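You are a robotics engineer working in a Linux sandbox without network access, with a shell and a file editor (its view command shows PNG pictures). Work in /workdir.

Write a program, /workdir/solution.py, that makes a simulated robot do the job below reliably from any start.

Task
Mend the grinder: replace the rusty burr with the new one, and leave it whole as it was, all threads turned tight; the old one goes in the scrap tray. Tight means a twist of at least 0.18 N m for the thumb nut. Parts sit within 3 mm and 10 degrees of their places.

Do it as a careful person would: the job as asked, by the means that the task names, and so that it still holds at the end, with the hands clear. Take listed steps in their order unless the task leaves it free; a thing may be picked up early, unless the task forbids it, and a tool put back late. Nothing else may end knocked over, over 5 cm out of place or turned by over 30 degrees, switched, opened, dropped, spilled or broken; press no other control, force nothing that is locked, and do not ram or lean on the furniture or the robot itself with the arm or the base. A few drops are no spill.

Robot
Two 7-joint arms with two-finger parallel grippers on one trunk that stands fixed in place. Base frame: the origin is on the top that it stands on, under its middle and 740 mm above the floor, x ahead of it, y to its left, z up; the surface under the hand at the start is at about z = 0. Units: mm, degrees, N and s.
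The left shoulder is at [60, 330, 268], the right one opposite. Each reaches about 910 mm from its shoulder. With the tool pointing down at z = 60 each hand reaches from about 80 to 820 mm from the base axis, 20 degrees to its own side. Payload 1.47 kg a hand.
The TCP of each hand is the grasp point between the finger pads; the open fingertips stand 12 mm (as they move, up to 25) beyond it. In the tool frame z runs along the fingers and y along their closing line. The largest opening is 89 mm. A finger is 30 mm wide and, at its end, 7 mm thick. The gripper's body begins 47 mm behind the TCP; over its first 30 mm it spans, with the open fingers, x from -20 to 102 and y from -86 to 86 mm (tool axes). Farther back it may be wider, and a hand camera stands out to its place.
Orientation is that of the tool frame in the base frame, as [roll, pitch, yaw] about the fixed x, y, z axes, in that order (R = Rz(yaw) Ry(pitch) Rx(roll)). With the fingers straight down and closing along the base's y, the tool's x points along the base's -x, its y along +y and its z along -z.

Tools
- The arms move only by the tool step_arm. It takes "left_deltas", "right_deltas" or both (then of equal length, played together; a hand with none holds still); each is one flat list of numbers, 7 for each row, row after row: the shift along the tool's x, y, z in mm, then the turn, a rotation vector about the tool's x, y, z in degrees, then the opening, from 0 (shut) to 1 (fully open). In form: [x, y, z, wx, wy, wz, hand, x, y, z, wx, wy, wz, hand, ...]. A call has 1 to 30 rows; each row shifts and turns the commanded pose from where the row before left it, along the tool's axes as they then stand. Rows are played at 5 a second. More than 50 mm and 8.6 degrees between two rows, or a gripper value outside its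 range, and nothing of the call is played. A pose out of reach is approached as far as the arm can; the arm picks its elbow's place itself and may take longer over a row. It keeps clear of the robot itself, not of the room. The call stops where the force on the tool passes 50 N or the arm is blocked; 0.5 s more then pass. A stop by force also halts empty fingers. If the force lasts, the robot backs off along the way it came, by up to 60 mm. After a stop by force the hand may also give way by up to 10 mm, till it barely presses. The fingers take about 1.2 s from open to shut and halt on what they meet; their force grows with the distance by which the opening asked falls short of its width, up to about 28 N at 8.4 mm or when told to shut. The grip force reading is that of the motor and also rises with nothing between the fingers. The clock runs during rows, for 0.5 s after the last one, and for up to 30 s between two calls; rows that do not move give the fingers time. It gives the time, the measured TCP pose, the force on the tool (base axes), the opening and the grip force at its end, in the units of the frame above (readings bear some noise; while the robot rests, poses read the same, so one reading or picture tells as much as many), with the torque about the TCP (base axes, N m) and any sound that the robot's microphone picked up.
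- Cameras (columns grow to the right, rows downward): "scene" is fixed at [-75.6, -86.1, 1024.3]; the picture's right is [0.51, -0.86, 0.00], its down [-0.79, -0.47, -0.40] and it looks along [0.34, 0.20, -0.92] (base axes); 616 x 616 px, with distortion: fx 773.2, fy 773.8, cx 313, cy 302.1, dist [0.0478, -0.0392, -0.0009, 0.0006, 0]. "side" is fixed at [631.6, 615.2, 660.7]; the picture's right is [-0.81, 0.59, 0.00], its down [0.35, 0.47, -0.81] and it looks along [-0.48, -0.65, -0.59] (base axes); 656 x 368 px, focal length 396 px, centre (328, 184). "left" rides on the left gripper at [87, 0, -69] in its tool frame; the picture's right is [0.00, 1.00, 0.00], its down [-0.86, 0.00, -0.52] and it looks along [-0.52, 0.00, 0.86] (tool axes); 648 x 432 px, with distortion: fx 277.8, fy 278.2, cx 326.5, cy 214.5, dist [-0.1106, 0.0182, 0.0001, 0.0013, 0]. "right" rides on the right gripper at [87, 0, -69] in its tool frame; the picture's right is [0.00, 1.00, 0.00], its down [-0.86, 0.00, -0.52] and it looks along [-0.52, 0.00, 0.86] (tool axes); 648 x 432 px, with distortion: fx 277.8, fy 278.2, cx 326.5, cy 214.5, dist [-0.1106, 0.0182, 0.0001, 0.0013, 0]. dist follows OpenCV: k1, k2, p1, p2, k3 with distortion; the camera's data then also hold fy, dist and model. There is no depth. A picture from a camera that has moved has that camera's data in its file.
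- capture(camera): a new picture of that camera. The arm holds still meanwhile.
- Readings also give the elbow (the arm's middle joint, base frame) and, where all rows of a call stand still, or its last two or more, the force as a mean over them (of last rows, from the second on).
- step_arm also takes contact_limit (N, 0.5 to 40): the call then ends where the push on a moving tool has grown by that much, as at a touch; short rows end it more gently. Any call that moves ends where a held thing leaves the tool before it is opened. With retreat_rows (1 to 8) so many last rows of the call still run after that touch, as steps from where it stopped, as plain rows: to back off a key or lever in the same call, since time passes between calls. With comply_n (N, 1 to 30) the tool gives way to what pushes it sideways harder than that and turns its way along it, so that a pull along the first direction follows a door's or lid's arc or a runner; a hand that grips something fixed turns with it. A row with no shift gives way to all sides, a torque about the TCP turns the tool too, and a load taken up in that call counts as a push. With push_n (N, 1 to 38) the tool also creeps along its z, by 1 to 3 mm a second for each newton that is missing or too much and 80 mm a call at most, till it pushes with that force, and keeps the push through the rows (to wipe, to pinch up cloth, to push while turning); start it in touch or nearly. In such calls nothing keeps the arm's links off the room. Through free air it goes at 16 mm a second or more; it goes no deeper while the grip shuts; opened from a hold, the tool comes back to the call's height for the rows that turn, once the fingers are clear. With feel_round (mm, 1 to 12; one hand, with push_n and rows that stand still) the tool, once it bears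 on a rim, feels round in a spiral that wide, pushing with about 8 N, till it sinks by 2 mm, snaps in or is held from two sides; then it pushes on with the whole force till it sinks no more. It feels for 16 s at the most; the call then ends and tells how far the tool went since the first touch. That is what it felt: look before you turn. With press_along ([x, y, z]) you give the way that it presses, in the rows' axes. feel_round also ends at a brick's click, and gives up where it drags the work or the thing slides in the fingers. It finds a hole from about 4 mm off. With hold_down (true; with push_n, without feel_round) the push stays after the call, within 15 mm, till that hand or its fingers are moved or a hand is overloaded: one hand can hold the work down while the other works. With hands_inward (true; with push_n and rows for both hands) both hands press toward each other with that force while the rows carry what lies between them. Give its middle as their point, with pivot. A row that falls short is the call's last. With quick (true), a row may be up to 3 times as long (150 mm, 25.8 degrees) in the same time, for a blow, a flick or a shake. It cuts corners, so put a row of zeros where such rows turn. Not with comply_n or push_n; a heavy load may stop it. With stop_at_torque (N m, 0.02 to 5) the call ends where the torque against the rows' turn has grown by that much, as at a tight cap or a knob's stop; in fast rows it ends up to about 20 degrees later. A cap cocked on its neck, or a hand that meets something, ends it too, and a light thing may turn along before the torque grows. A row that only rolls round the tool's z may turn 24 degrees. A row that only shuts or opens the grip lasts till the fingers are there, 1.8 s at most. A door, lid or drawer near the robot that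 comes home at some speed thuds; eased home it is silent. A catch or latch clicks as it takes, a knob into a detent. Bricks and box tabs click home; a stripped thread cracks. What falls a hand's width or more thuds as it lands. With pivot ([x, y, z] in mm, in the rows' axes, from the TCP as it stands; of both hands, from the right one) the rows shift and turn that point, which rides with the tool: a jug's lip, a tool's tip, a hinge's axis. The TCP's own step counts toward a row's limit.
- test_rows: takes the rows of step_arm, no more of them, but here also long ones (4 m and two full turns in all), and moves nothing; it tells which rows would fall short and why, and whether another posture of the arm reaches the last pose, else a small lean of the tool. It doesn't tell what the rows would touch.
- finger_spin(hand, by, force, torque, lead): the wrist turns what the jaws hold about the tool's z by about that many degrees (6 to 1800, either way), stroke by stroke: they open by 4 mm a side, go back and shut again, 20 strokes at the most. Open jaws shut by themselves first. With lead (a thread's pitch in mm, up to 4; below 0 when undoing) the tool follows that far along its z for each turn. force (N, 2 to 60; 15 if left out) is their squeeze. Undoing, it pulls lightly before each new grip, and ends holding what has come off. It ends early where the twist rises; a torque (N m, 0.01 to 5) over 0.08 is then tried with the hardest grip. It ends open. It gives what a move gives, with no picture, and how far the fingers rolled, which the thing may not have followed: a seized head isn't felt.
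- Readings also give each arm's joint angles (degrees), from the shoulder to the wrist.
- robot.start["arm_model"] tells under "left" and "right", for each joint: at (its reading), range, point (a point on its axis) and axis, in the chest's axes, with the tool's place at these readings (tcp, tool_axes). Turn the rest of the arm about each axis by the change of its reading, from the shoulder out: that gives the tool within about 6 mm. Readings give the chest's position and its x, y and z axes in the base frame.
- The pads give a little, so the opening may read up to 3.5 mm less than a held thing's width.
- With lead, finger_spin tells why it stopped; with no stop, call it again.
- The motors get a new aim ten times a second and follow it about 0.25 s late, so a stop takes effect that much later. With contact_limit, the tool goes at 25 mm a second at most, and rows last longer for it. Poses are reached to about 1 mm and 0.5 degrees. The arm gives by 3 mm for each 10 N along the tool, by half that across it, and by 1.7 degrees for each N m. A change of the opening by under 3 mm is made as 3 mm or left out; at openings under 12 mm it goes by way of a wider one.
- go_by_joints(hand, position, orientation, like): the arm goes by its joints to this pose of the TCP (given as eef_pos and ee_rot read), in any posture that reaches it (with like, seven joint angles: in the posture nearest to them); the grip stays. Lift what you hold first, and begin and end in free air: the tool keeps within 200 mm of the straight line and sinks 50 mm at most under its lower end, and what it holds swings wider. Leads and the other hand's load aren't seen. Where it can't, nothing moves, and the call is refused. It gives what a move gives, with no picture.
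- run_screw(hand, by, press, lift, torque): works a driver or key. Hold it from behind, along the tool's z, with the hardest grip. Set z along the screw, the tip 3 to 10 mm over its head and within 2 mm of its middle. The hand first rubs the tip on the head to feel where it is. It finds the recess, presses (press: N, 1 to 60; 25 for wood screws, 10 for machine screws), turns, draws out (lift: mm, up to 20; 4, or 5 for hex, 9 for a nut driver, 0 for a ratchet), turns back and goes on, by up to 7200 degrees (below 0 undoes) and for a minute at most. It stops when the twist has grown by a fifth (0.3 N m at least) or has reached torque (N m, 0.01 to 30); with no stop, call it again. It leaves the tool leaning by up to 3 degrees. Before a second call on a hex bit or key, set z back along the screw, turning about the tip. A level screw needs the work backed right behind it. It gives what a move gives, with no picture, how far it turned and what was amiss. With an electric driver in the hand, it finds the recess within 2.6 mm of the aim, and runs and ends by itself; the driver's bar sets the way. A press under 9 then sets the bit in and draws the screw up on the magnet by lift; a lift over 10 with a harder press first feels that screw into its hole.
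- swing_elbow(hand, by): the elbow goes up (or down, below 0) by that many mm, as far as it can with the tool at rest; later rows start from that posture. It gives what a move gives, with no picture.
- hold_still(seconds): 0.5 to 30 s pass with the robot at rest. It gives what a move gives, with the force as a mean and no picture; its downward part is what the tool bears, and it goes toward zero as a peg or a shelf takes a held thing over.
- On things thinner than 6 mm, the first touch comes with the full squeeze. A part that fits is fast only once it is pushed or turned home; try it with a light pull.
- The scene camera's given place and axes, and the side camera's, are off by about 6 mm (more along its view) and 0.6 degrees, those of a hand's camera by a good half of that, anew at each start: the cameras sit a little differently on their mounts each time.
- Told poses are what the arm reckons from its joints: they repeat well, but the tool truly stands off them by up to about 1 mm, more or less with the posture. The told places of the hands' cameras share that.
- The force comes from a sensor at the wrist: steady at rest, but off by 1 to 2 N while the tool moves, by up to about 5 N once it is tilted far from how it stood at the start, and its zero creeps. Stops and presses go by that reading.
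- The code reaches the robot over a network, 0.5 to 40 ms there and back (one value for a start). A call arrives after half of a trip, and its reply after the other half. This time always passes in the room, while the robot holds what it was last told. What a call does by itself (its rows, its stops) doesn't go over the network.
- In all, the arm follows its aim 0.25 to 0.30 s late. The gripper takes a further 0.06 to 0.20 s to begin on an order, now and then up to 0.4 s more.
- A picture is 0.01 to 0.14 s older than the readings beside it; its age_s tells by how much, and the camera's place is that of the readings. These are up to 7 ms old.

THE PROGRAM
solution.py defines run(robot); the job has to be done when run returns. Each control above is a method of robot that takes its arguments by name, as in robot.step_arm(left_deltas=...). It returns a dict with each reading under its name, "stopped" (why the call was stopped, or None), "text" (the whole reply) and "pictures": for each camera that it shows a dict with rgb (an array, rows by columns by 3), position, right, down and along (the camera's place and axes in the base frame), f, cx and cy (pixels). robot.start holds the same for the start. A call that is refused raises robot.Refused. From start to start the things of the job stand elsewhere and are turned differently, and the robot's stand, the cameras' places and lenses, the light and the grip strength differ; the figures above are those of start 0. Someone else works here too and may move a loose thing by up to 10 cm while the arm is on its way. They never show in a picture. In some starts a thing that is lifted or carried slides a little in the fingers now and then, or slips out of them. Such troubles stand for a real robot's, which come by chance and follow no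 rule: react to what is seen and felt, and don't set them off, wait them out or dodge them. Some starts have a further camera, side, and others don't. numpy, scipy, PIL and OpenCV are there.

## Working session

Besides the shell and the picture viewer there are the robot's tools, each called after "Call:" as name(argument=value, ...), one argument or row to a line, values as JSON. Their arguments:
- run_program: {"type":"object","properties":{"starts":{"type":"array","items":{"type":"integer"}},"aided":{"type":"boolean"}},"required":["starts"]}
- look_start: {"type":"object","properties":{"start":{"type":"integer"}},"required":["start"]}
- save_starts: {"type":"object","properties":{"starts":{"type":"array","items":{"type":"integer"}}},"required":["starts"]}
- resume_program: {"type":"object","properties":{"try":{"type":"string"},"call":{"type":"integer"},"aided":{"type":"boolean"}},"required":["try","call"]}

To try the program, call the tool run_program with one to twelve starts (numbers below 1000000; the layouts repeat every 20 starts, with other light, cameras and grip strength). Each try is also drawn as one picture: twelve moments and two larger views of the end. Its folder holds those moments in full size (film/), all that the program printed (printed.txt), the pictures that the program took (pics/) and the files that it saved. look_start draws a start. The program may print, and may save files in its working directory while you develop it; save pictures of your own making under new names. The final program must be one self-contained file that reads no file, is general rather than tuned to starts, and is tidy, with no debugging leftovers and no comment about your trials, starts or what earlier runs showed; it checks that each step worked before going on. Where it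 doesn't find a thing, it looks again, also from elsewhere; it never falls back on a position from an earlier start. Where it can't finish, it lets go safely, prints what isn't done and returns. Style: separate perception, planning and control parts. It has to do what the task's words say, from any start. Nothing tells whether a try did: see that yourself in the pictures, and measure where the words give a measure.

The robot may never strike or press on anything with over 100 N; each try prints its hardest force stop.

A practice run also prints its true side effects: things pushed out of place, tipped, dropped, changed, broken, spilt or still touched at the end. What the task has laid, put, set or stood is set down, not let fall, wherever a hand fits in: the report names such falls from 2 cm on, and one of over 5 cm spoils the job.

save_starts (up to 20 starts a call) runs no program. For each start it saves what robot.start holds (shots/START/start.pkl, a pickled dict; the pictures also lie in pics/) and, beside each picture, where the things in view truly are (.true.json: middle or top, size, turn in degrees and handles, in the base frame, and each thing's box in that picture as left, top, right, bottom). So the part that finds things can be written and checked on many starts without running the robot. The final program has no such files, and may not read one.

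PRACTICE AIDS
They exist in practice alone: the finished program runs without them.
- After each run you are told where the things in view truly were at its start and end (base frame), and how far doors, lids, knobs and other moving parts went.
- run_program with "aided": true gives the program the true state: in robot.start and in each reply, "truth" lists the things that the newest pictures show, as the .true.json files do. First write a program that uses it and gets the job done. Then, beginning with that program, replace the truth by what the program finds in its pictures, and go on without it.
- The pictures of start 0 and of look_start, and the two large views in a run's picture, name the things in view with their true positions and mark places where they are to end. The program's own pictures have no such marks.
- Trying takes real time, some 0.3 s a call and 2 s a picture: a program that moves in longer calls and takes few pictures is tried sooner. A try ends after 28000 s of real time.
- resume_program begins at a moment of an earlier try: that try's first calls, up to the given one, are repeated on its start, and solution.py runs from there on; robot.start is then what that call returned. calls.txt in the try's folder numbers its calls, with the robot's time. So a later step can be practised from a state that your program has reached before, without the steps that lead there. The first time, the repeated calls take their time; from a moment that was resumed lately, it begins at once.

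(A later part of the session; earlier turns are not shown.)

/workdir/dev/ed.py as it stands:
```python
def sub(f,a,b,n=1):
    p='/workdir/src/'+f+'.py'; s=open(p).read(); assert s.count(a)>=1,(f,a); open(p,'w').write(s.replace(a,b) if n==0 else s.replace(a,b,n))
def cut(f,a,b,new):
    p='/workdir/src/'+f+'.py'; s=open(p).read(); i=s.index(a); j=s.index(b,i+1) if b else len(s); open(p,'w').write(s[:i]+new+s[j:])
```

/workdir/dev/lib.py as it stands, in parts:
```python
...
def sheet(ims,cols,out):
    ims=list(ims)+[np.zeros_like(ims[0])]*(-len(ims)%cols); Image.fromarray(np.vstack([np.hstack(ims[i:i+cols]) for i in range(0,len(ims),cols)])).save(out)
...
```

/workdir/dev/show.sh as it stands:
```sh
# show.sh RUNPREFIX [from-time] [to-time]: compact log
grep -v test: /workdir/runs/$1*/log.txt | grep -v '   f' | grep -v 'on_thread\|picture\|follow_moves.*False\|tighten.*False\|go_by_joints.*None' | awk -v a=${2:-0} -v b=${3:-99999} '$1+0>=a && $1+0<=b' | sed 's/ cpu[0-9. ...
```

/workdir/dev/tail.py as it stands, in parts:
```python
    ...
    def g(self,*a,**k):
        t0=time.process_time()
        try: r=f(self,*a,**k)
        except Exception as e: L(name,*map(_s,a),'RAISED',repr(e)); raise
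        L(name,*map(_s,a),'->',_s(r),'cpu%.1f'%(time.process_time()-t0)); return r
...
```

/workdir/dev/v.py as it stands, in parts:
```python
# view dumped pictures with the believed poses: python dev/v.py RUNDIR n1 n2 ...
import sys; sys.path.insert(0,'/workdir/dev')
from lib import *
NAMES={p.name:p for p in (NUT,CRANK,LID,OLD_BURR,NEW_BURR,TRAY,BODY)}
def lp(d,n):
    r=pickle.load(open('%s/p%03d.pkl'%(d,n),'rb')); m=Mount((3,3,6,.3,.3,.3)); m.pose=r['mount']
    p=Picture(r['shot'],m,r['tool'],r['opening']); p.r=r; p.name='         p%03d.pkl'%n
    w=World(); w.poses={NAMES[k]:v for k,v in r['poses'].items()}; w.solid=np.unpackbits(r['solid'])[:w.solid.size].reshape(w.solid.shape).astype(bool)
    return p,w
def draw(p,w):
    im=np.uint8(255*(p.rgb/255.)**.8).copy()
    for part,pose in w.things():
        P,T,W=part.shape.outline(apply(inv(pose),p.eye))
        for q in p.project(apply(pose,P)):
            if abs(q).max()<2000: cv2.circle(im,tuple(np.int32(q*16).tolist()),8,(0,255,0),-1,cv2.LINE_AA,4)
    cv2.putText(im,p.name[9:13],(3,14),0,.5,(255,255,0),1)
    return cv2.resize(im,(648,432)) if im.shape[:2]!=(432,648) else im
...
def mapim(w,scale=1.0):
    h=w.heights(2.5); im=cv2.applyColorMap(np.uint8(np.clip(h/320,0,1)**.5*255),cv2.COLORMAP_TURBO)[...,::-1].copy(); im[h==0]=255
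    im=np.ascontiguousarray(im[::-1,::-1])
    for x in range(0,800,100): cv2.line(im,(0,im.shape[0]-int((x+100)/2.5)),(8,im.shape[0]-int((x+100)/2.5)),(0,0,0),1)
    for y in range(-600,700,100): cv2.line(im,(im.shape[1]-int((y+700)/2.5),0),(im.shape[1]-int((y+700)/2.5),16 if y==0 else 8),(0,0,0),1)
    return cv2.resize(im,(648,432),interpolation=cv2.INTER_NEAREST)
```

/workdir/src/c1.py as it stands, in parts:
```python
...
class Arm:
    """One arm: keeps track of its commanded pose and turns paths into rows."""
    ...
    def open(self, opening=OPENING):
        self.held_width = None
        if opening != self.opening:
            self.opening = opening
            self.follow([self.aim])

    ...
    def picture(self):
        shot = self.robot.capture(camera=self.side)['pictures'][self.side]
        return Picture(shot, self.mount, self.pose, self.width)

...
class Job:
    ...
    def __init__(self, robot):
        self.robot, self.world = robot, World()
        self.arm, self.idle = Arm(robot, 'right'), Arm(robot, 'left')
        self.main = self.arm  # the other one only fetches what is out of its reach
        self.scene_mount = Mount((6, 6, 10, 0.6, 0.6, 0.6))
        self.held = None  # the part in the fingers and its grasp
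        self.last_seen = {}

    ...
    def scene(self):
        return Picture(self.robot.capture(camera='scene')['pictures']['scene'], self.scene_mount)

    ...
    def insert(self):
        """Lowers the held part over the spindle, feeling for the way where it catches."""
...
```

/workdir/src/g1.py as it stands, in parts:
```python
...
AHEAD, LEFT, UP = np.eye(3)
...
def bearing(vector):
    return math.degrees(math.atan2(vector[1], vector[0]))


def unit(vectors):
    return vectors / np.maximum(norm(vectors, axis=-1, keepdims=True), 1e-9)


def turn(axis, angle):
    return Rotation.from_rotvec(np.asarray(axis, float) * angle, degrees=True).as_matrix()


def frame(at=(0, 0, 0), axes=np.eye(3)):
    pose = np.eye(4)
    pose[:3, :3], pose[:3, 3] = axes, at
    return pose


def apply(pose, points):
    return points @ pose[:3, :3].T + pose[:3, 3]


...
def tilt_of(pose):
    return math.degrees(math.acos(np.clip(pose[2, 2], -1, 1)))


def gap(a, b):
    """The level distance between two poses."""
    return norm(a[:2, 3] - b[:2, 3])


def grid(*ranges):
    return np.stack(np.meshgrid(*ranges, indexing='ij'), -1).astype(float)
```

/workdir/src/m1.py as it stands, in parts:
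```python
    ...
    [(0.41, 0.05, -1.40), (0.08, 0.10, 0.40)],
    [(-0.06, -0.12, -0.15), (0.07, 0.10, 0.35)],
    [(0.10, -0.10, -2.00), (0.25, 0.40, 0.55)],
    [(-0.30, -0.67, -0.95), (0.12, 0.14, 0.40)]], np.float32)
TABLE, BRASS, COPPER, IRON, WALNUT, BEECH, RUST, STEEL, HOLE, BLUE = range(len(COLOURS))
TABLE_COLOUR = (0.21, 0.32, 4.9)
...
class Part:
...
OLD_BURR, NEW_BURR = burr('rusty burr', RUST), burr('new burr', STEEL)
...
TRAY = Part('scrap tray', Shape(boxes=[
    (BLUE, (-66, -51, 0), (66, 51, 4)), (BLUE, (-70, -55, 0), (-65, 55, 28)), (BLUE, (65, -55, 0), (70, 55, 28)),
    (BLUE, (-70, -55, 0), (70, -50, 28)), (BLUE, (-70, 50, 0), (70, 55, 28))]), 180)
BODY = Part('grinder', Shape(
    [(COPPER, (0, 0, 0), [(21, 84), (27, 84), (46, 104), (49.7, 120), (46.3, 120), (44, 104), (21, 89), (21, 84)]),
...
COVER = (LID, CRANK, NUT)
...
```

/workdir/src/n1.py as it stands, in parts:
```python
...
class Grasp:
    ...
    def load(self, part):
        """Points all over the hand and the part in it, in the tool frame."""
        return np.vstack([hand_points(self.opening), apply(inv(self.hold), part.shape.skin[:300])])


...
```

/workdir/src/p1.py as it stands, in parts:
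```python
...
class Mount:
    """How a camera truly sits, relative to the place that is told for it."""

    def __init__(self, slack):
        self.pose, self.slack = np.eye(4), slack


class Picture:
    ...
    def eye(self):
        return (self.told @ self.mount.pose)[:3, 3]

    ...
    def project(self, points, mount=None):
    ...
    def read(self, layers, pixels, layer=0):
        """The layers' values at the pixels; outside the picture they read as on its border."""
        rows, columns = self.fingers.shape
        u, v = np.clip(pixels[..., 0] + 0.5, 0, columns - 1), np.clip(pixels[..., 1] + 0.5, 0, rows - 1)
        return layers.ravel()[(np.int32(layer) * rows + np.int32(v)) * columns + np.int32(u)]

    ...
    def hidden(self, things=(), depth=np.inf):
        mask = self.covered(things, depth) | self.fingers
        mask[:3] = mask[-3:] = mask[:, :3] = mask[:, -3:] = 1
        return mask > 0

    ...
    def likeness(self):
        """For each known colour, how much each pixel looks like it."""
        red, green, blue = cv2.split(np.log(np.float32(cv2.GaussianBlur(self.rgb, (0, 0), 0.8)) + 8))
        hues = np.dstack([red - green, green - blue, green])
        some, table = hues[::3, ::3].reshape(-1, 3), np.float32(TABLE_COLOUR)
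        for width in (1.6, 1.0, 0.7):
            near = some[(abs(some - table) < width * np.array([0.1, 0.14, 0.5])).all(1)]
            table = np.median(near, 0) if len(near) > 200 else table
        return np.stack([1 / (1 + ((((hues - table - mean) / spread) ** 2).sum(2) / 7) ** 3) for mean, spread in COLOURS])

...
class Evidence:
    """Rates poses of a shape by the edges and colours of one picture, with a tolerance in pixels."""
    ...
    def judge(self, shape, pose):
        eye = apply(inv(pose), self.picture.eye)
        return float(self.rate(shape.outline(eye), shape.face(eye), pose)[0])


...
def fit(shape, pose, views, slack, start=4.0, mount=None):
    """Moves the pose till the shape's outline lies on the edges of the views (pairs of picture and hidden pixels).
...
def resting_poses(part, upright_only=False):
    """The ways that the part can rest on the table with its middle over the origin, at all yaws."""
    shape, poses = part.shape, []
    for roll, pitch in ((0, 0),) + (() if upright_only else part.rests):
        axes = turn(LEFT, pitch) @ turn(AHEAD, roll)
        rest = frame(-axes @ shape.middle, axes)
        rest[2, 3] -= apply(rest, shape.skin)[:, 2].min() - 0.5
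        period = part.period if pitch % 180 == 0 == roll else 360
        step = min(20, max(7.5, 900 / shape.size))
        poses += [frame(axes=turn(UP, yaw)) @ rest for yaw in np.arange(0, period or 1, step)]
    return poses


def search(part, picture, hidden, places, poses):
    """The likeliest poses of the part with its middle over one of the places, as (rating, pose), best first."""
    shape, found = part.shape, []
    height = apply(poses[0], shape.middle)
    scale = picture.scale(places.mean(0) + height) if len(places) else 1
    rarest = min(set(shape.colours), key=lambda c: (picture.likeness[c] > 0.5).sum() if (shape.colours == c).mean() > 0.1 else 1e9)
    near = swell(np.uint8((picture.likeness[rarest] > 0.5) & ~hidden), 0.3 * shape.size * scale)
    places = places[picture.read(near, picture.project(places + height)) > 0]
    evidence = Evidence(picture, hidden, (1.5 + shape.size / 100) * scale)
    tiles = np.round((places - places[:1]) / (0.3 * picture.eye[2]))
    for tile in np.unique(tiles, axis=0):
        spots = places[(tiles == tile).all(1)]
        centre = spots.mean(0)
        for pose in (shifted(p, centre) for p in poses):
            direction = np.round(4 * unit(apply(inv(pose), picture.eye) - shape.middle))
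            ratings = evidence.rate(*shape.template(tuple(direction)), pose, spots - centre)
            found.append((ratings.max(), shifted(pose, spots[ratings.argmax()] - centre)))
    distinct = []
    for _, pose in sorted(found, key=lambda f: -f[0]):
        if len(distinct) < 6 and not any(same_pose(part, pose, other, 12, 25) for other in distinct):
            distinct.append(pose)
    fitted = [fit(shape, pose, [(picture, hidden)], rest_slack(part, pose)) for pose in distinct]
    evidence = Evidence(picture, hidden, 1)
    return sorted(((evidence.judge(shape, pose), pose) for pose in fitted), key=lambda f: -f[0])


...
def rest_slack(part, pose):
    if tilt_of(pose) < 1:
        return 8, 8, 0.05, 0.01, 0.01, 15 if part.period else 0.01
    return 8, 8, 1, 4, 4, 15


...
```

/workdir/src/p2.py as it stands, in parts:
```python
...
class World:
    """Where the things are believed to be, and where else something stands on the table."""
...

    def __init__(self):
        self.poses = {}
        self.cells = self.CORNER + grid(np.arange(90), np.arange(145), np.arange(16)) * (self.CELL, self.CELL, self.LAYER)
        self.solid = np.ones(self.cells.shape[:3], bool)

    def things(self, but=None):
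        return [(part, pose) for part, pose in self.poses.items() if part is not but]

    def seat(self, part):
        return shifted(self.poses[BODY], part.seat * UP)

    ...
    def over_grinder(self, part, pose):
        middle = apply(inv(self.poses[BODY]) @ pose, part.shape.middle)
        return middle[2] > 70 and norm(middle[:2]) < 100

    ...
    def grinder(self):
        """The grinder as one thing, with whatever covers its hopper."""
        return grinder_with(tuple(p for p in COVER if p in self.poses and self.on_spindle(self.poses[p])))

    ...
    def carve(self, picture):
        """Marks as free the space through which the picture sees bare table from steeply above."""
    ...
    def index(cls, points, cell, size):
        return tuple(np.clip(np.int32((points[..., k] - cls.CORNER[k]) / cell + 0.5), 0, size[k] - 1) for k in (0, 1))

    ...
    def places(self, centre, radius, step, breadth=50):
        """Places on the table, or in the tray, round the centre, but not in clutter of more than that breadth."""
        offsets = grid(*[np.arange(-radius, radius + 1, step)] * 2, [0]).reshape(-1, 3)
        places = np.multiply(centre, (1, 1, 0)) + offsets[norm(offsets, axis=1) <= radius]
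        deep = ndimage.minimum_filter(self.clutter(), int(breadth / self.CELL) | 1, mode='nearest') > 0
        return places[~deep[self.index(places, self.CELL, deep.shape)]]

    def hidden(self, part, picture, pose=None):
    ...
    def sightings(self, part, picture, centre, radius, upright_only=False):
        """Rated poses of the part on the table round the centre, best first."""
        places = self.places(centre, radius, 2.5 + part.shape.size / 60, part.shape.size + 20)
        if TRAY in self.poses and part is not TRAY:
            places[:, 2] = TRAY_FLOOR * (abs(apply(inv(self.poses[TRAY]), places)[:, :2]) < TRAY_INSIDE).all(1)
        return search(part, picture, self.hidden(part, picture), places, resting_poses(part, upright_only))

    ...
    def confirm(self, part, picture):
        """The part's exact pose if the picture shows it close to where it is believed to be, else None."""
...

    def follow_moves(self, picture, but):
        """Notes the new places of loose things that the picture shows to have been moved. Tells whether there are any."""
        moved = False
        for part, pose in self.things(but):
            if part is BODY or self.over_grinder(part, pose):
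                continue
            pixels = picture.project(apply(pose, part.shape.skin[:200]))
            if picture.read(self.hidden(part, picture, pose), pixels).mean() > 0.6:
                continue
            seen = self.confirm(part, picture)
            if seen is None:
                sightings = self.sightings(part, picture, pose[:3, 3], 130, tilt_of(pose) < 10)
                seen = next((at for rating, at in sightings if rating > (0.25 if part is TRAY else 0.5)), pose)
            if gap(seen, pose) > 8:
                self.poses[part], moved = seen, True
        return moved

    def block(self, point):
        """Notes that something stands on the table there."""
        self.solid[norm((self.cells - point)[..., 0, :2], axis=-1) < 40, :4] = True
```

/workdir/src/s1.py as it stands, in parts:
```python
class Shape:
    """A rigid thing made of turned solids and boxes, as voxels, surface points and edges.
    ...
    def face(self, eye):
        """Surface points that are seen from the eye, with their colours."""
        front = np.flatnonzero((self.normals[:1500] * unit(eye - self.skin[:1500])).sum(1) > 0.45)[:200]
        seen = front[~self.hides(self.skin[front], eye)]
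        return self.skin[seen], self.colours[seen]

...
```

View /tmp/v.png

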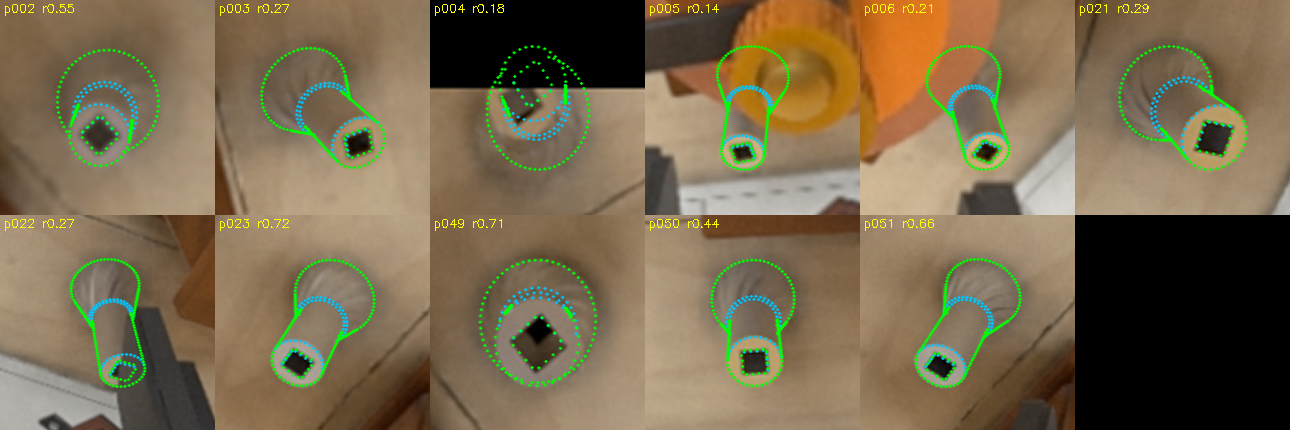

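```bash
cd /workdir && cat > /tmp/x.py <<'EOF'
import sys; sys.path.insert(0,'/workdir/dev')
from v import *
d='runs/026_start28'; ims=[]; last=None
for n in range(1,48):
    p,w=lp(d,n); v=int(w.solid[50:70,55:85].sum())
    if v!=last: print(n,v)
    last=v
def bare(p):
    b=cv2.medianBlur(np.uint8(p.likeness[TABLE] > 0.5), 7) & ~p.hidden(); l,_=ndimage.label(b); b=(l>0)&(np.bincount(l.ravel())>12000)[l]
    im=p.rgb.copy(); im[b,1]=255; return cv2.resize(im,(648,432))
for n in (27,34): ims.append(bare(lp(d,n)[0]))
ims+=[mapim(lp(d,28)[1]),mapim(lp(d,47)[1])]
sheet(ims,2,'/tmp/v.png')
import json
for t in json.load(open(glob.glob('shots/8/pics/*scene.true.json')[0]))['things']:
    if 'leaflet' in t['name']: print(t)
EOF
python /tmp/x.py
```

```text
1 9600
3 9406
7 9391
21 9387
39 8917
43 7839
{'name': 'grinder leaflet', 'centre': [482.0, 28.0, 133.0], 'size': [420.0, 193.0, 265.0], 'yaw': -93.0, 'tilt': 0, 'foot_top_z': [0.0, 265.0], 'box': [-5, 29, 249, 425]}
```

View /tmp/v.png

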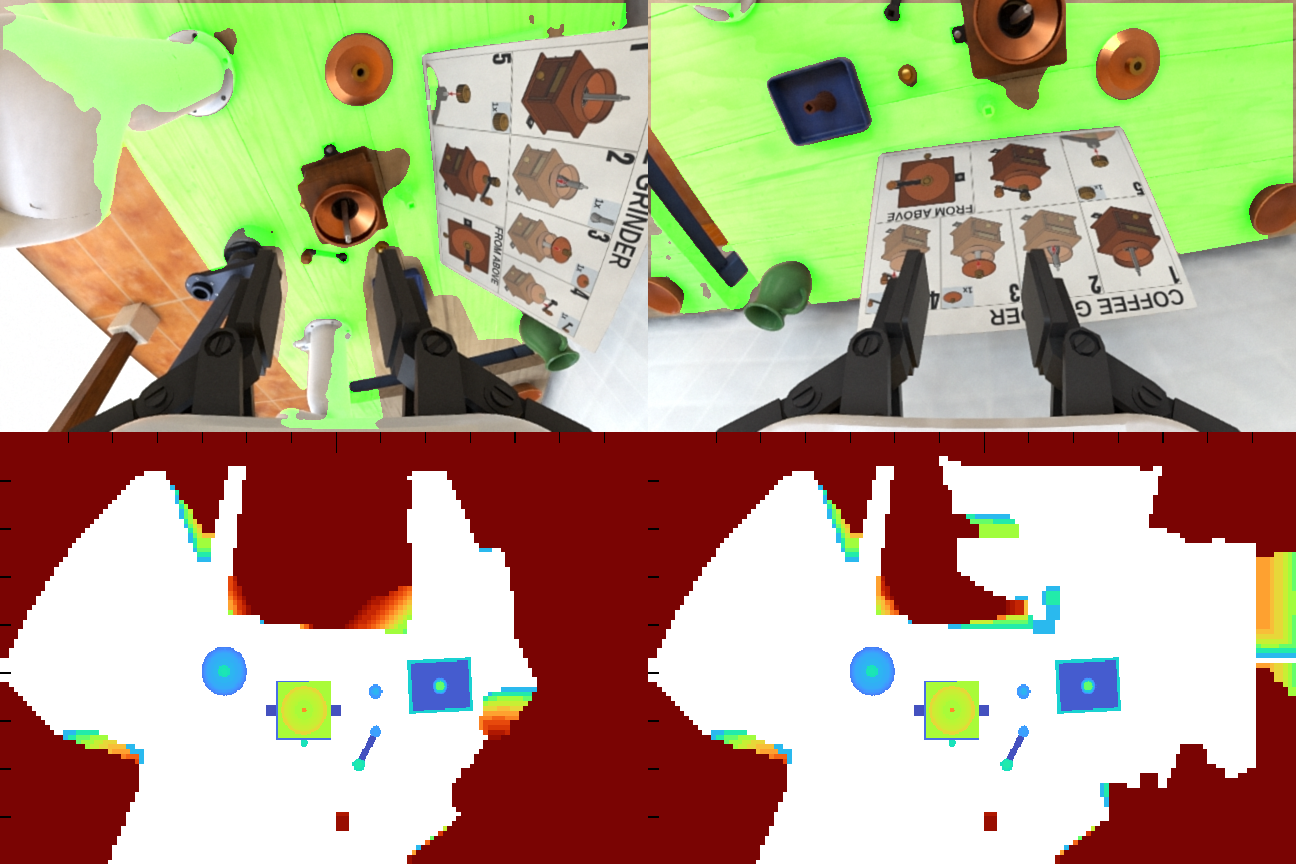

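```bash
cd /workdir && cat > /tmp/x.py <<'EOF'
import sys; sys.path.insert(0,'/workdir/dev')
from v import *
d='runs/026_start28'; ims=[]
t=dict(centre=[482,28,133],yaw=-93); B=frame((482,28,0),turn(UP,-93))
def dr(p):
    im=p.rgb.copy()
    for a,b in (((-210,-96.5,0),(210,-96.5,0)),((210,-96.5,0),(210,38,265)),((-210,-96.5,0),(-210,38,265)),((-210,38,265),(210,38,265)),((-210,96.5,0),(210,96.5,0))):
        for q in p.project(apply(B,np.linspace(a,b,30))):
            if abs(q).max()<2000: cv2.circle(im,tuple(np.int32(q).tolist()),1,(0,255,0),-1)
    return cv2.resize(im,(648,432))
sheet([dr(lp(d,n)[0]) for n in (1,34,38,42)],2,'/tmp/v.png')
import json
for s in range(20):
  for f in glob.glob('shots/%d/pics/*.true.json'%s):
    L=[t for t in json.load(open(f))['things'] if 'leaflet' in t['name']]
    if L: print(s,L[0]['centre'],L[0]['size'],L[0]['yaw'],end=' | '); break
EOF
python /tmp/x.py; cat dev/t6.py
```

```text
0 [534.0, 61.0, 133.0] [420.0, 193.0, 265.0] -101.0 | 1 [488.0, 35.0, 133.0] [420.0, 193.0, 265.0] -100.0 | 2 [576.0, 212.0, 133.0] [420.0, 193.0, 265.0] -98.0 | 3 [612.0, 162.0, 133.0] [420.0, 193.0, 265.0] -87.0 | 4 [570.0, 44.0, 133.0] [420.0, 193.0, 265.0] -93.0 | 5 [498.0, 150.0, 133.0] [420.0, 193.0, 265.0] -96.0 | 7 [541.0, 113.0, 133.0] [420.0, 193.0, 265.0] -100.0 | 8 [482.0, 28.0, 133.0] [420.0, 193.0, 265.0] -93.0 | 9 [569.0, 145.0, 133.0] [420.0, 193.0, 265.0] -77.0 | 10 [522.0, 264.0, 133.0] [420.0, 193.0, 265.0] -107.0 | 11 [489.0, 184.0, 133.0] [420.0, 193.0, 265.0] -91.0 | 12 [601.0, 120.0, 133.0] [420.0, 193.0, 265.0] -102.0 | 13 [521.0, 17.0, 133.0] [420.0, 193.0, 265.0] -78.0 | 14 [529.0, 166.0, 133.0] [420.0, 193.0, 265.0] -78.0 | 15 [576.0, 102.0, 133.0] [420.0, 193.0, 265.0] -108.0 | 16 [583.0, 28.0, 133.0] [420.0, 193.0, 265.0] -106.0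 | 17 [508.0, 306.0, 133.0] [420.0, 193.0, 265.0] -92.0 | 18 [572.0, 70.0, 133.0] [420.0, 193.0, 265.0] -87.0 | 19 [507.0, 255.0, 133.0] [420.0, 193.0, 265.0] -110.0 | exec(open('/workdir/dev/lib.py').read())
ims=[]; W=grinder_with((LID,CRANK,NUT))
for s in range(20):
    st=pickle.load(open(f'shots/{s}/start.pkl','rb')); p=Picture(st['pictures']['scene'],Mount(None)); T={}
    for f in glob.glob(f'shots/{s}/pics/*.true.json'):
        for t in json.load(open(f))['things']: T.setdefault(t['name'],{}).update(t)
    things=[]; out=[]
    for part,c,step in((W,T['thumb nut']['centre'],8),(TRAY,T['scrap tray']['top'],8),(NEW_BURR,T['new burr']['centre'],3)):
        places=grid(np.arange(40,520,step),np.arange(-420,460,step),[0]).reshape(-1,3); t0=time.time()
        R=search(part,p,p.hidden(things),places,resting_poses(part,True)); e=[norm(P[:2,3]-c[:2]) for _,P in R]
        out.append(' '.join('%.2f/%.0f'%(r,x)+('/%.0f'%bearing(P[:,0]) if part is W else '') for (r,P),x in list(zip(R,e))[:3])+' %.1fs'%(time.time()-t0)); things.append((part,R[0][1]))
        ims.append(overlay(p,[(part.shape,R[0][1])],160,text='%d %.2f'%(s,R[0][0])))
    print(s,' | '.join(out),flush=True)
sheet(ims,12,'tmp/a.png')
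```

View /tmp/v.png

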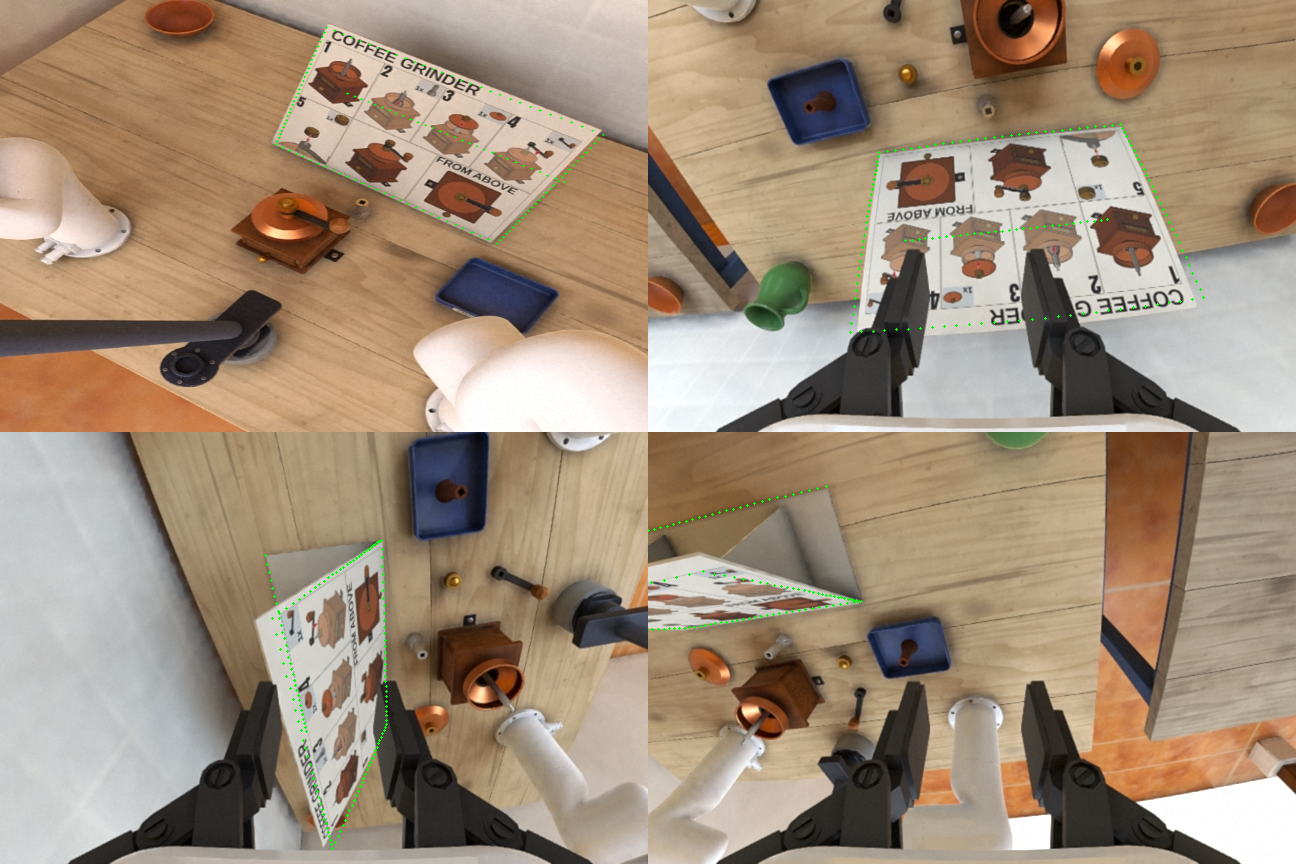

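```bash
cd /workdir && cat runs/02[456]*/log.txt | grep -o 'row [0-9]*: [^;]*;' | sed 's/[0-9]\+/N/g' | sort | uniq -c | sort -rn | head; bash dev/show.sh 026_start22 | grep 'plan\|stroke\|swap\|pick' | cut -c1-150; grep -v test: runs/026_start25/log.txt | grep 'stroke\|plan thumb' | cut -c1-200; grep -v test: runs/026_start25/log.txt | awk '$1>380 && $1<402' | cut -c1-130
```

```text
    531 row N: the arm would meet the other arm;
    227 row N: the arm would meet the robot's body;
    220 row N: the arm is stretched;
     10 row N: joint N, N at its end (N is at the shoulder);
      1 row N: joint N at its end (N is at the shoulder);
  30.4 plan thumb nut aside [227.8 282.7 250 y125 t180] -> Plan(aside hold[0 0 27 y0 l0] n6)
  53.5 pick thumb nut Plan(aside hold[0 0 27 y0 l0] n6) -> True
  53.5 stroke -> (-150 30)
 180.1 plan crank aside [338.5 150.8 72.3 y90 t180] -> Plan(aside hold[0 0 27 y0 l0] n10)
 188.6 pick crank Plan(aside hold[0 0 27 y0 l0] n10) -> True
 202.2 plan lid aside [278.6 110.7 71 y-0 t180] -> Plan(aside hold[0 0 46 y-90 l0] n9)
 212.2 pick lid Plan(aside hold[0 0 46 y-90 l0] n9) -> True
 226.2 plan rusty burr tray [418.5 -69.3 97.7 y-30 t180] -> Plan(tray hold[0 0 68.5 y-90 l0] n17)
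 237.6 pick rusty burr Plan(tray hold[0 0 68.5 y-90 l0] n17) -> True
 251.9 plan new burr seat [267.4 -35.9 121.6 y-31 t180] -> Plan(aside hold[-4.8 0 60.8 y-0 l16] n35)
 276.3 pick new burr Plan(aside hold[-4.8 0 60.8 y-0 l16] n35) -> True
 289.1 plan new burr seat [381 90.7 103.5 y180 t164] -> Plan(aside hold[-2.4 0 61.3 y0 l8] n4)
 297 pick new burr Plan(aside hold[-2.4 0 61.3 y0 l8] n4) -> True
 307.7 plan new burr seat [369.4 70.7 110.2 y-180 t172] -> Plan(seat hold[0 0 68 y-0 l0] n6)
 317.6 pick new burr Plan(seat hold[0 0 68 y-0 l0] n6) -> True
 335.3 plan lid seat [218.5 270.9 249.7 y90 t180] -> Plan(seat hold[0 0 46 y-90 l0] n22)
 348.5 pick lid Plan(seat hold[0 0 46 y-90 l0] n22) -> True
 363.6 plan crank seat [217.5 270.7 250.1 y-0 t180] -> Plan(seat hold[0 0 27 y-0 l0] n9)
 375.2 pick crank Plan(seat hold[0 0 27 y-0 l0] n9) -> True
 387.5 plan thumb nut seat [218.5 270.7 251 y90 t180] -> Plan(seat hold[0 0 27 y-0 l0] n9)
 397.6 pick thumb nut Plan(seat hold[0 0 27 y-0 l0] n9) -> True
 412.5 plan thumb nut seat [330.6 155.7 102.5 y-89 t180] -> Plan(seat hold[0 0 27 y-135 l0] n8)
 422.3 pick thumb nut Plan(seat hold[0 0 27 y-135 l0] n8) -> True
 424.9 stroke -> (-150 30)
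  29.5 plan thumb nut aside [204.5 272.4 250.0 y127 t180] -> Plan(aside hold[0.0 0.0 27.0 y-0 l0] n6) cpu0.4
  51.2 stroke -> (-150 30) cpu0.1
 385.3 plan thumb nut seat [218.9 270.1 251.1 y90 t180] -> Plan(seat hold[0.0 0.0 27.0 y0 l0] n12) cpu0.1
 397.7 stroke -> (60 150) cpu0.1
 381.3    f11 {'contact_limit': 5} [219.4 270.7 178.1 y-90 l0] err [0.5 0.6 7.1] F [-0.2  0.   0.5] Tz -0.01 w 21.8 stopped in row
 382.5    f1  [218.8 269.2 178.0 y-90 l0] err [-0.1 -0.9 -0.1] F [ 0.1  0.4 -0.1] Tz -0.01 w 39.2  true-believed [ 1.1 -2.1 -5. ] 
 384.1    f5  [219.1 269.9 250.6 y-90 l0] err [ 0.2 -0.2 -0.5] F [-0.2  0.3 -0.6] Tz -0.01 w 39.2  
 385.3    f1  [218.4 269.7 251.2 y-90 l0] err [-0.5 -0.4  0.1] F [-0.5  0.  -0.2] Tz -0.01 w 44.4  
 385.3 picture 28
 385.3 sighting_on_spindle crank pic28 -> (0.60 [218.8 271.5 149.6 y-90 t2]) cpu0.4
 385.3 insert -> None cpu0.4
 385.3 plan thumb nut seat [218.9 270.1 251.1 y90 t180] -> Plan(seat hold[0.0 0.0 27.0 y0 l0] n12) cpu0.1
 389.1    f12  [158.3 30.0 71.5 y-30 l0] err [ 0.4 -1.3 -0.5] F [-0.1  0.1 -0.3] Tz 0.0 w 44.4  
 389.1 picture 29
 389.1 confirm thumb nut pic29 [157.9 31.3 -0.0 y-30 t0] -> [157.8 31.5 -0.0 y-30 t0] 0.79 true-seen [ 1.2 -0.5  0.2] yaw -30.0 ti
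 389.1 confirm rusty burr pic29 [268.1 -37.0 4.0 y-120 t0] -> [257.9 -29.9 4.0 y-100 t0] 0.37 true-seen [10.1 -6.1 -0.1] yaw -120.
 389.1 confirm scrap tray pic29 [267.8 -36.9 -0.0 y93 t0] -> None 0.19 
 389.1 sightings scrap tray pic29 [267.8 -36.9  -0. ] 130 True -> ((0.18 [261.7 -30.5 -0.0 y146 t0]) (0.18 [268.5 -41.5 0.0 y95 t0
 389.1 follow_moves pic29 -> True cpu0.6
 390.6    f1  [158.2 30.6 57.4 y-30 l0] err [ 0.4 -0.9  0.4] F [-0.2  0.2 -0.3] Tz -0.01 w 44.4  
 391.4    f1  [158.1 31.4 56.2 y-30 l0] err [ 0.3 -0.1 -0.8] F [ 0.   0.  -0.2] Tz -0.01 w 44.4  
 393.2    f6 {'contact_limit': 6} [157.3 31.8 26.1 y-30 l0] err [-0.5  0.3 -0.9] F [-0.3 -0.2 -0.6] Tz 0.0 w 44.4  
 394.6    f1  [157.2 32.0 26.0 y-30 l0] err [-0.6  0.5 -1. ] F [0.4 0.1 0. ] Tz -0.01 w 26.6  
 394.6 pick thumb nut Plan(seat hold[0.0 0.0 27.0 y0 l0] n12) -> True cpu0.7
 397.7    f12  [218.4 270.3 213.4 y-0 l0] err [0.3 0.1 0.4] F [-0.2  0.3 -0.9] Tz -0.01 w 26.6  true-believed [1.8 0.6 0.7] tilt 0
 397.7 carry seat -> [218.1 270.2 191.0 y-180 t180] cpu0.0
 397.7 stroke -> (60 150) cpu0.1
 400.6    f2  [218.4 270.0 213.7 y45 l0] err [ 0.3 -0.2  0.7] F [-0.1  0.  -0.7] Tz 0.0 w 26.6  true-believed [1.1 1.4 1.4] tilt 0
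```

```bash
cd /workdir && cat > /tmp/x.py <<'EOF'
import sys; sys.path.insert(0,'/workdir/dev')
from v import *
def hue(p):
    red, green, blue = cv2.split(np.log(np.float32(cv2.GaussianBlur(p.rgb, (0, 0), 0.8)) + 8)); hues = np.dstack([red - green, green - blue, green])
    some, table = hues[::3, ::3].reshape(-1, 3), np.float32(TABLE_COLOUR)
    for width in (1.6, 1.0, 0.7):
        near = some[(abs(some - table) < width * np.array([0.1, 0.14, 0.5])).all(1)]; table = np.median(near, 0) if len(near) > 200 else table
    return hues-table,table
for d in sorted(glob.glob('runs/02[56]_*')):
    T=lp(d,7)[0].r['truth']; t=T['grinder leaflet']; B=frame((*t['centre'][:2],0),turn(UP,t['yaw'])); out=[]
    for n in (1,2):
        p,w=lp(d,n); h,tb=hue(p); g=grid(np.linspace(-200,200,30),np.linspace(.03,.97,20)).reshape(-1,2)
        px=np.int32(p.project(apply(B,np.c_[g[:,0],-96.5+155*g[:,1],265*g[:,1]]))); px=px[((px>0)&(px<np.array(h.shape[1::-1]))).all(1)]
        v=h[px[:,1],px[:,0]]; 
        if len(v)>20: v=v[v[:,2]>np.median(v[:,2])]; out.append('%s %s'%(np.median(v,0).round(2),v.std(0).round(2)))
    print(d[-2:],tb.round(2),*out)
EOF
python /tmp/x.py
```

```text
20 [0.2  0.31 5.03] [-0.14 -0.21  0.32] [0.01 0.01 0.04] [-0.12 -0.19  0.3 ] [0.01 0.01 0.04]
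21 [0.2  0.3  4.85] [-0.13 -0.21  0.32] [0.01 0.01 0.02] [-0.12 -0.19  0.33] [0.01 0.01 0.04]
22 [0.2  0.31 4.87] [-0.14 -0.21  0.32] [0.01 0.01 0.05] [-0.13 -0.2   0.32] [0.01 0.   0.02]
23 [0.23 0.34 4.98] [-0.14 -0.23  0.32] [0.01 0.01 0.03] [-0.14 -0.22  0.27] [0.01 0.01 0.03]
24 [0.16 0.28 4.88] [-0.14 -0.22  0.3 ] [0.01 0.01 0.04] [-0.13 -0.2   0.3 ] [0.01 0.01 0.04]
25 [0.17 0.28 4.93] [-0.14 -0.23  0.36] [0.01 0.01 0.04] [-0.13 -0.21  0.33] [0.01 0.01 0.04]
26 [0.19 0.32 4.96] [-0.14 -0.22  0.33] [0.01 0.01 0.05] [-0.13 -0.22  0.32] [0.   0.   0.01]
27 [0.18 0.32 4.8 ] [-0.14 -0.22  0.33] [0.01 0.01 0.04] [-0.14 -0.21  0.28] [0.01 0.01 0.06]
28 [0.13 0.22 5.04] [-0.14 -0.22  0.35] [0.01 0.01 0.03] [-0.12 -0.19  0.31] [0.01 0.01 0.04]
29 [0.2  0.32 4.95] [-0.15 -0.23  0.35] [0.01 0.01 0.04] [-0.14 -0.21  0.3 ] [0.01 0.01 0.04]
```

```bash
cd /workdir && python - <<'EOF'
exec(open('/workdir/dev/ed.py').read())
sub('m1','[(-0.06, -0.12, -0.15), (0.07, 0.10, 0.35)],','[(-0.02, -0.06, -0.30), (0.08, 0.12, 0.35)],')
sub('m1','''[(-0.30, -0.67, -0.95), (0.12, 0.14, 0.40)]], np.float32)''','''[(-0.30, -0.67, -0.95), (0.12, 0.14, 0.40)],
    [(-0.14, -0.21, 0.30), (0.04, 0.06, 0.20)]], np.float32)''')
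sub('m1','HOLE, BLUE = range','HOLE, BLUE, PAPER = range')
sub('m1','''BODY = Part(''','''LEAFLET = Part('leaflet', Shape(boxes=[(PAPER, (-210, 0, 0), (210, 305, 3))]), 360, rests=((60, 0),))
BODY = Part(''')
sub('p1','''    """How a camera truly sits, relative to the place that is told for it."""

    def __init__(self, slack):
        self.pose, self.slack = np.eye(4), slack
''','''    """How a camera truly sits, relative to the place that is told for it, and in what colour it shows the table."""

    def __init__(self, slack):
        self.pose, self.slack, self.table = np.eye(4), slack, None
''')
cut('p1','        some, table = hues','        return np.stack([1 / (1 +','''        some, known = hues[::3, ::3].reshape(-1, 3), self.mount.table is not None
        table = self.mount.table if known else np.float32(TABLE_COLOUR)
        for width in (0.7, 0.7) if known else (1.6, 1.0, 0.7):
            near = some[(abs(some - table) < width * np.array([0.1, 0.14, 0.5])).all(1)]
            table = np.median(near, 0) if len(near) > 200 else table
        if not known:
            self.mount.table = table
''')
sub('p1','step = min(20, max(7.5, 900 / shape.size))','step = 4 if part is LEAFLET else min(20, max(7.5, 900 / shape.size))')
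sub('p1','fit(shape, pose, [(picture, hidden)], rest_slack(part, pose)) for pose in distinct]','fit(shape, pose, [(picture, hidden)], rest_slack(part, pose), max(4, shape.size / 45)) for pose in distinct]')
sub('p2','''    def __init__(self):
        self.poses = {}
''','''    def __init__(self, posts):
        """posts: where the robot's own columns stand."""
        self.poses, self.posts = {}, np.array(posts)[:, :2]
''')
sub('p2','''        return places[~deep[self.index(places, self.CELL, deep.shape)]]
''','''        beside_posts = norm(places[:, None, :2] - self.posts, axis=2).min(1) > 68
        return places[beside_posts & ~deep[self.index(places, self.CELL, deep.shape)]]
''')
cut('p2','    def follow_moves(','    def block(','''    def in_view(self, part, picture, pose):
        pixels = picture.project(apply(pose, part.shape.skin[:200]))
        return picture.read(self.hidden(part, picture, pose), pixels).mean() < 0.5

    def agreed(self, part, pictures):
        """The rating and pose of the upright part on which the pictures of the table agree best."""
        found = [s for picture in pictures for s in self.sightings(part, picture, self.poses[BODY][:3, 3], 520, True)[:3]]
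        best = 0, None
        for _, pose in sorted(found, key=lambda s: -s[0])[:8]:
            views = [(p, self.hidden(part, p, pose)) for p in pictures if self.in_view(part, p, pose)]
            if len(views) > 1:
                pose = fit(part.shape, pose, views, rest_slack(part, pose))
                best = max(best, (np.mean([Evidence(*view, 2).judge(part.shape, pose) for view in views]), pose), key=lambda s: s[0])
        return best

    def follow_moves(self, picture, but):
        """Notes the new places of loose things that the picture shows to have been moved. Tells whether there are any."""
        moved = False
        for part, pose in self.things(but):
            loose = part not in (BODY, LEAFLET) and not self.over_grinder(part, pose)
            if loose and self.in_view(part, picture, pose) and self.confirm(part, picture) is None:
                for rating, seen in self.sightings(part, picture, pose[:3, 3], 130, tilt_of(pose) < 10)[:1]:
                    if rating > (0.27 if part is TRAY else 0.55) and gap(seen, pose) > 12:
                        self.poses[part], moved = seen, True
        return moved

''')
sub('c1','''        self.robot, self.world = robot, World()
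        self.arm, self.idle = Arm(robot, 'right'), Arm(robot, 'left')
''','''        self.arm, self.idle = Arm(robot, 'right'), Arm(robot, 'left')
        self.robot, self.world = robot, World([self.arm.stance.shoulder, self.idle.stance.shoulder, 0 * UP])
''')
s=open('dev/v.py').read().replace("World()","World([(60,330,0),(60,-330,0),(0,0,0)])").replace("TRAY,BODY)","TRAY,BODY,LEAFLET)"); open('dev/v.py','w').write(s)
EOF
cat > dev/t9.py <<'EOF'
import sys; sys.path.insert(0,'/workdir/dev')
from v import *
for d in sorted(sum([glob.glob('runs/'+a+'*') for a in sys.argv[1:]],[])):
    p7,w7=lp(d,7); T=lp(d,6)[0].r['truth']; ps=[lp(d,n)[0] for n in range(1,7)]; m=p7.mount; sm=Mount((6,6,10,.6,.6,.6))
    for p in ps: p.mount=m
    ps[0].mount=sm; sc=ps[0]
    w=World([(60,330,0),(60,-330,0),(0,0,0)]); w.poses={BODY:w7.poses[BODY]}; w.poses.update({q:w.seat(q) for q in (OLD_BURR,*COVER)})
    fit(w.grinder().shape,w.poses[BODY],[(sc,sc.hidden())],[.01]*6,20,sm)
    t0=time.time(); places=grid(np.arange(200,760,11),np.arange(-600,600,11),[0]).reshape(-1,3)
    R=search(LEAFLET,sc,sc.hidden(w.things()),places,[q for q in resting_poses(LEAFLET) if tilt_of(q)>1])
    t=p7.r['truth']['grinder leaflet']; B=frame((*t['centre'][:2],0),turn(UP,t['yaw']))
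    V=[(p,p.hidden(w.things())) for p in ps]; L=fit(LEAFLET.shape,R[0][1],V,rest_slack(LEAFLET,R[0][1]),8)
    o='%s leaflet %s err %s %s %.1fs'%(d[-2:],' '.join('%.2f'%r for r,_ in R[:3]),(inv(B)@R[0][1])[:3,3].round(),(inv(B)@L)[:3,3].round(),time.time()-t0)+' t%.0f y%.1f'%(tilt_of(L),bearing((inv(B)@L)[:,0]))
    w.poses[LEAFLET]=L
    for p in ps[:2]: w.carve(p)
    for part,n in ((TRAY,'scrap tray'),(NEW_BURR,'new burr')):
        t0=time.time(); r,pose=w.agreed(part,ps); t=T.get(n) or p7.r['truth'][n]; c=t.get('centre') or t['top']
        o+=' | %.2f e%.0f %.0fs'%(r,norm(pose[:2,3]-c[:2]) if pose is not None else -1,time.time()-t0)
        if part is TRAY: w.poses[TRAY]=pose
    w.posts=np.vstack([w.posts,c[:2]]); r,pose=w.agreed(NEW_BURR,ps); o+=' false %.2f %s'%(r,pose[:2,3].round() if pose is not None else '')
    print(o,flush=True)
EOF
python dev/t9.py 025 026_start2[2-4] > /tmp/a.txt & python dev/t9.py 026_start2[5-9]; wait; cat /tmp/a.txt
```

```text
20 leaflet 0.52 0.31 0.29 err [-71.   2.   1.] [-66.   2.   0.] 2.2s t59 y179.5 | 0.67 e5 8s | 0.73 e2 11s false 0.37 [497. 228.]Traceback (most recent call last):
  File "/workdir/dev/t9.py", line 10, in <module>
    R=search(LEAFLET,sc,sc.hidden(w.things()),places,[q for q in resting_poses(LEAFLET) if tilt_of(q)>1])
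  File "p1", line 208, in search
  File "s1", line 104, in template
ValueError: need at least one array to concatenate
Traceback (most recent call last):
  File "/workdir/dev/t9.py", line 10, in <module>
    R=search(LEAFLET,sc,sc.hidden(w.things()),places,[q for q in resting_poses(LEAFLET) if tilt_of(q)>1])
  File "p1", line 208, in search
  File "s1", line 104, in template
ValueError: need at least one array to concatenate
```

```bash
cd /workdir && python - <<'EOF'
exec(open('/workdir/dev/ed.py').read())
sub('s1','''        front = np.flatnonzero((self.normals[:1500] * unit(eye - self.skin[:1500])).sum(1) > 0.45)[:200]
''','''        facing = (self.normals[:1500] * unit(eye - self.skin[:1500])).sum(1)
        front = np.flatnonzero(facing >= min(0.45, np.sort(facing)[-50]))[:200]
''')
EOF
cat > /tmp/x.py <<'EOF'
import sys; sys.path.insert(0,'/workdir/dev')
from v import *
ims=[]
for d in ('runs/025_start20','runs/026_start26'):
    sc,_=lp(d,1); places=grid(np.arange(200,760,11),np.arange(-600,600,11),[0]).reshape(-1,3)
    R=search(LEAFLET,sc,sc.hidden(),places,[q for q in resting_poses(LEAFLET) if tilt_of(q)>1]); print([(round(r,2),p[:3,3].round(),round(bearing(p[:,0]))) for r,p in R])
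    w=World([(0,0,0)]); w.poses={LEAFLET:R[0][1]}; ims.append(draw(sc,w))
sheet(ims,2,'/tmp/v.png')
EOF
python /tmp/x.py
```

```text
[(0.41, array([553., 114.,   1.]), 79), (0.3, array([624., 111.,  -0.]), 76), (0.25, array([550., 140.,  -2.]), 83), (0.23, array([655., 148.,  -1.]), 59), (0.21, array([613.,  86.,  -1.]), 74), (0.16, array([585.,  61.,  -1.]), 63)]
[(0.56, array([613., 259.,  -1.]), 102), (0.49, array([624., 221.,  -0.]), 104), (0.4, array([638., 160.,  -1.]), 98), (0.36, array([595., 324.,  -0.]), 63), (0.3, array([627., 244.,  -1.]), 95), (0.25, array([605., 304.,  -0.]), 107)]
```

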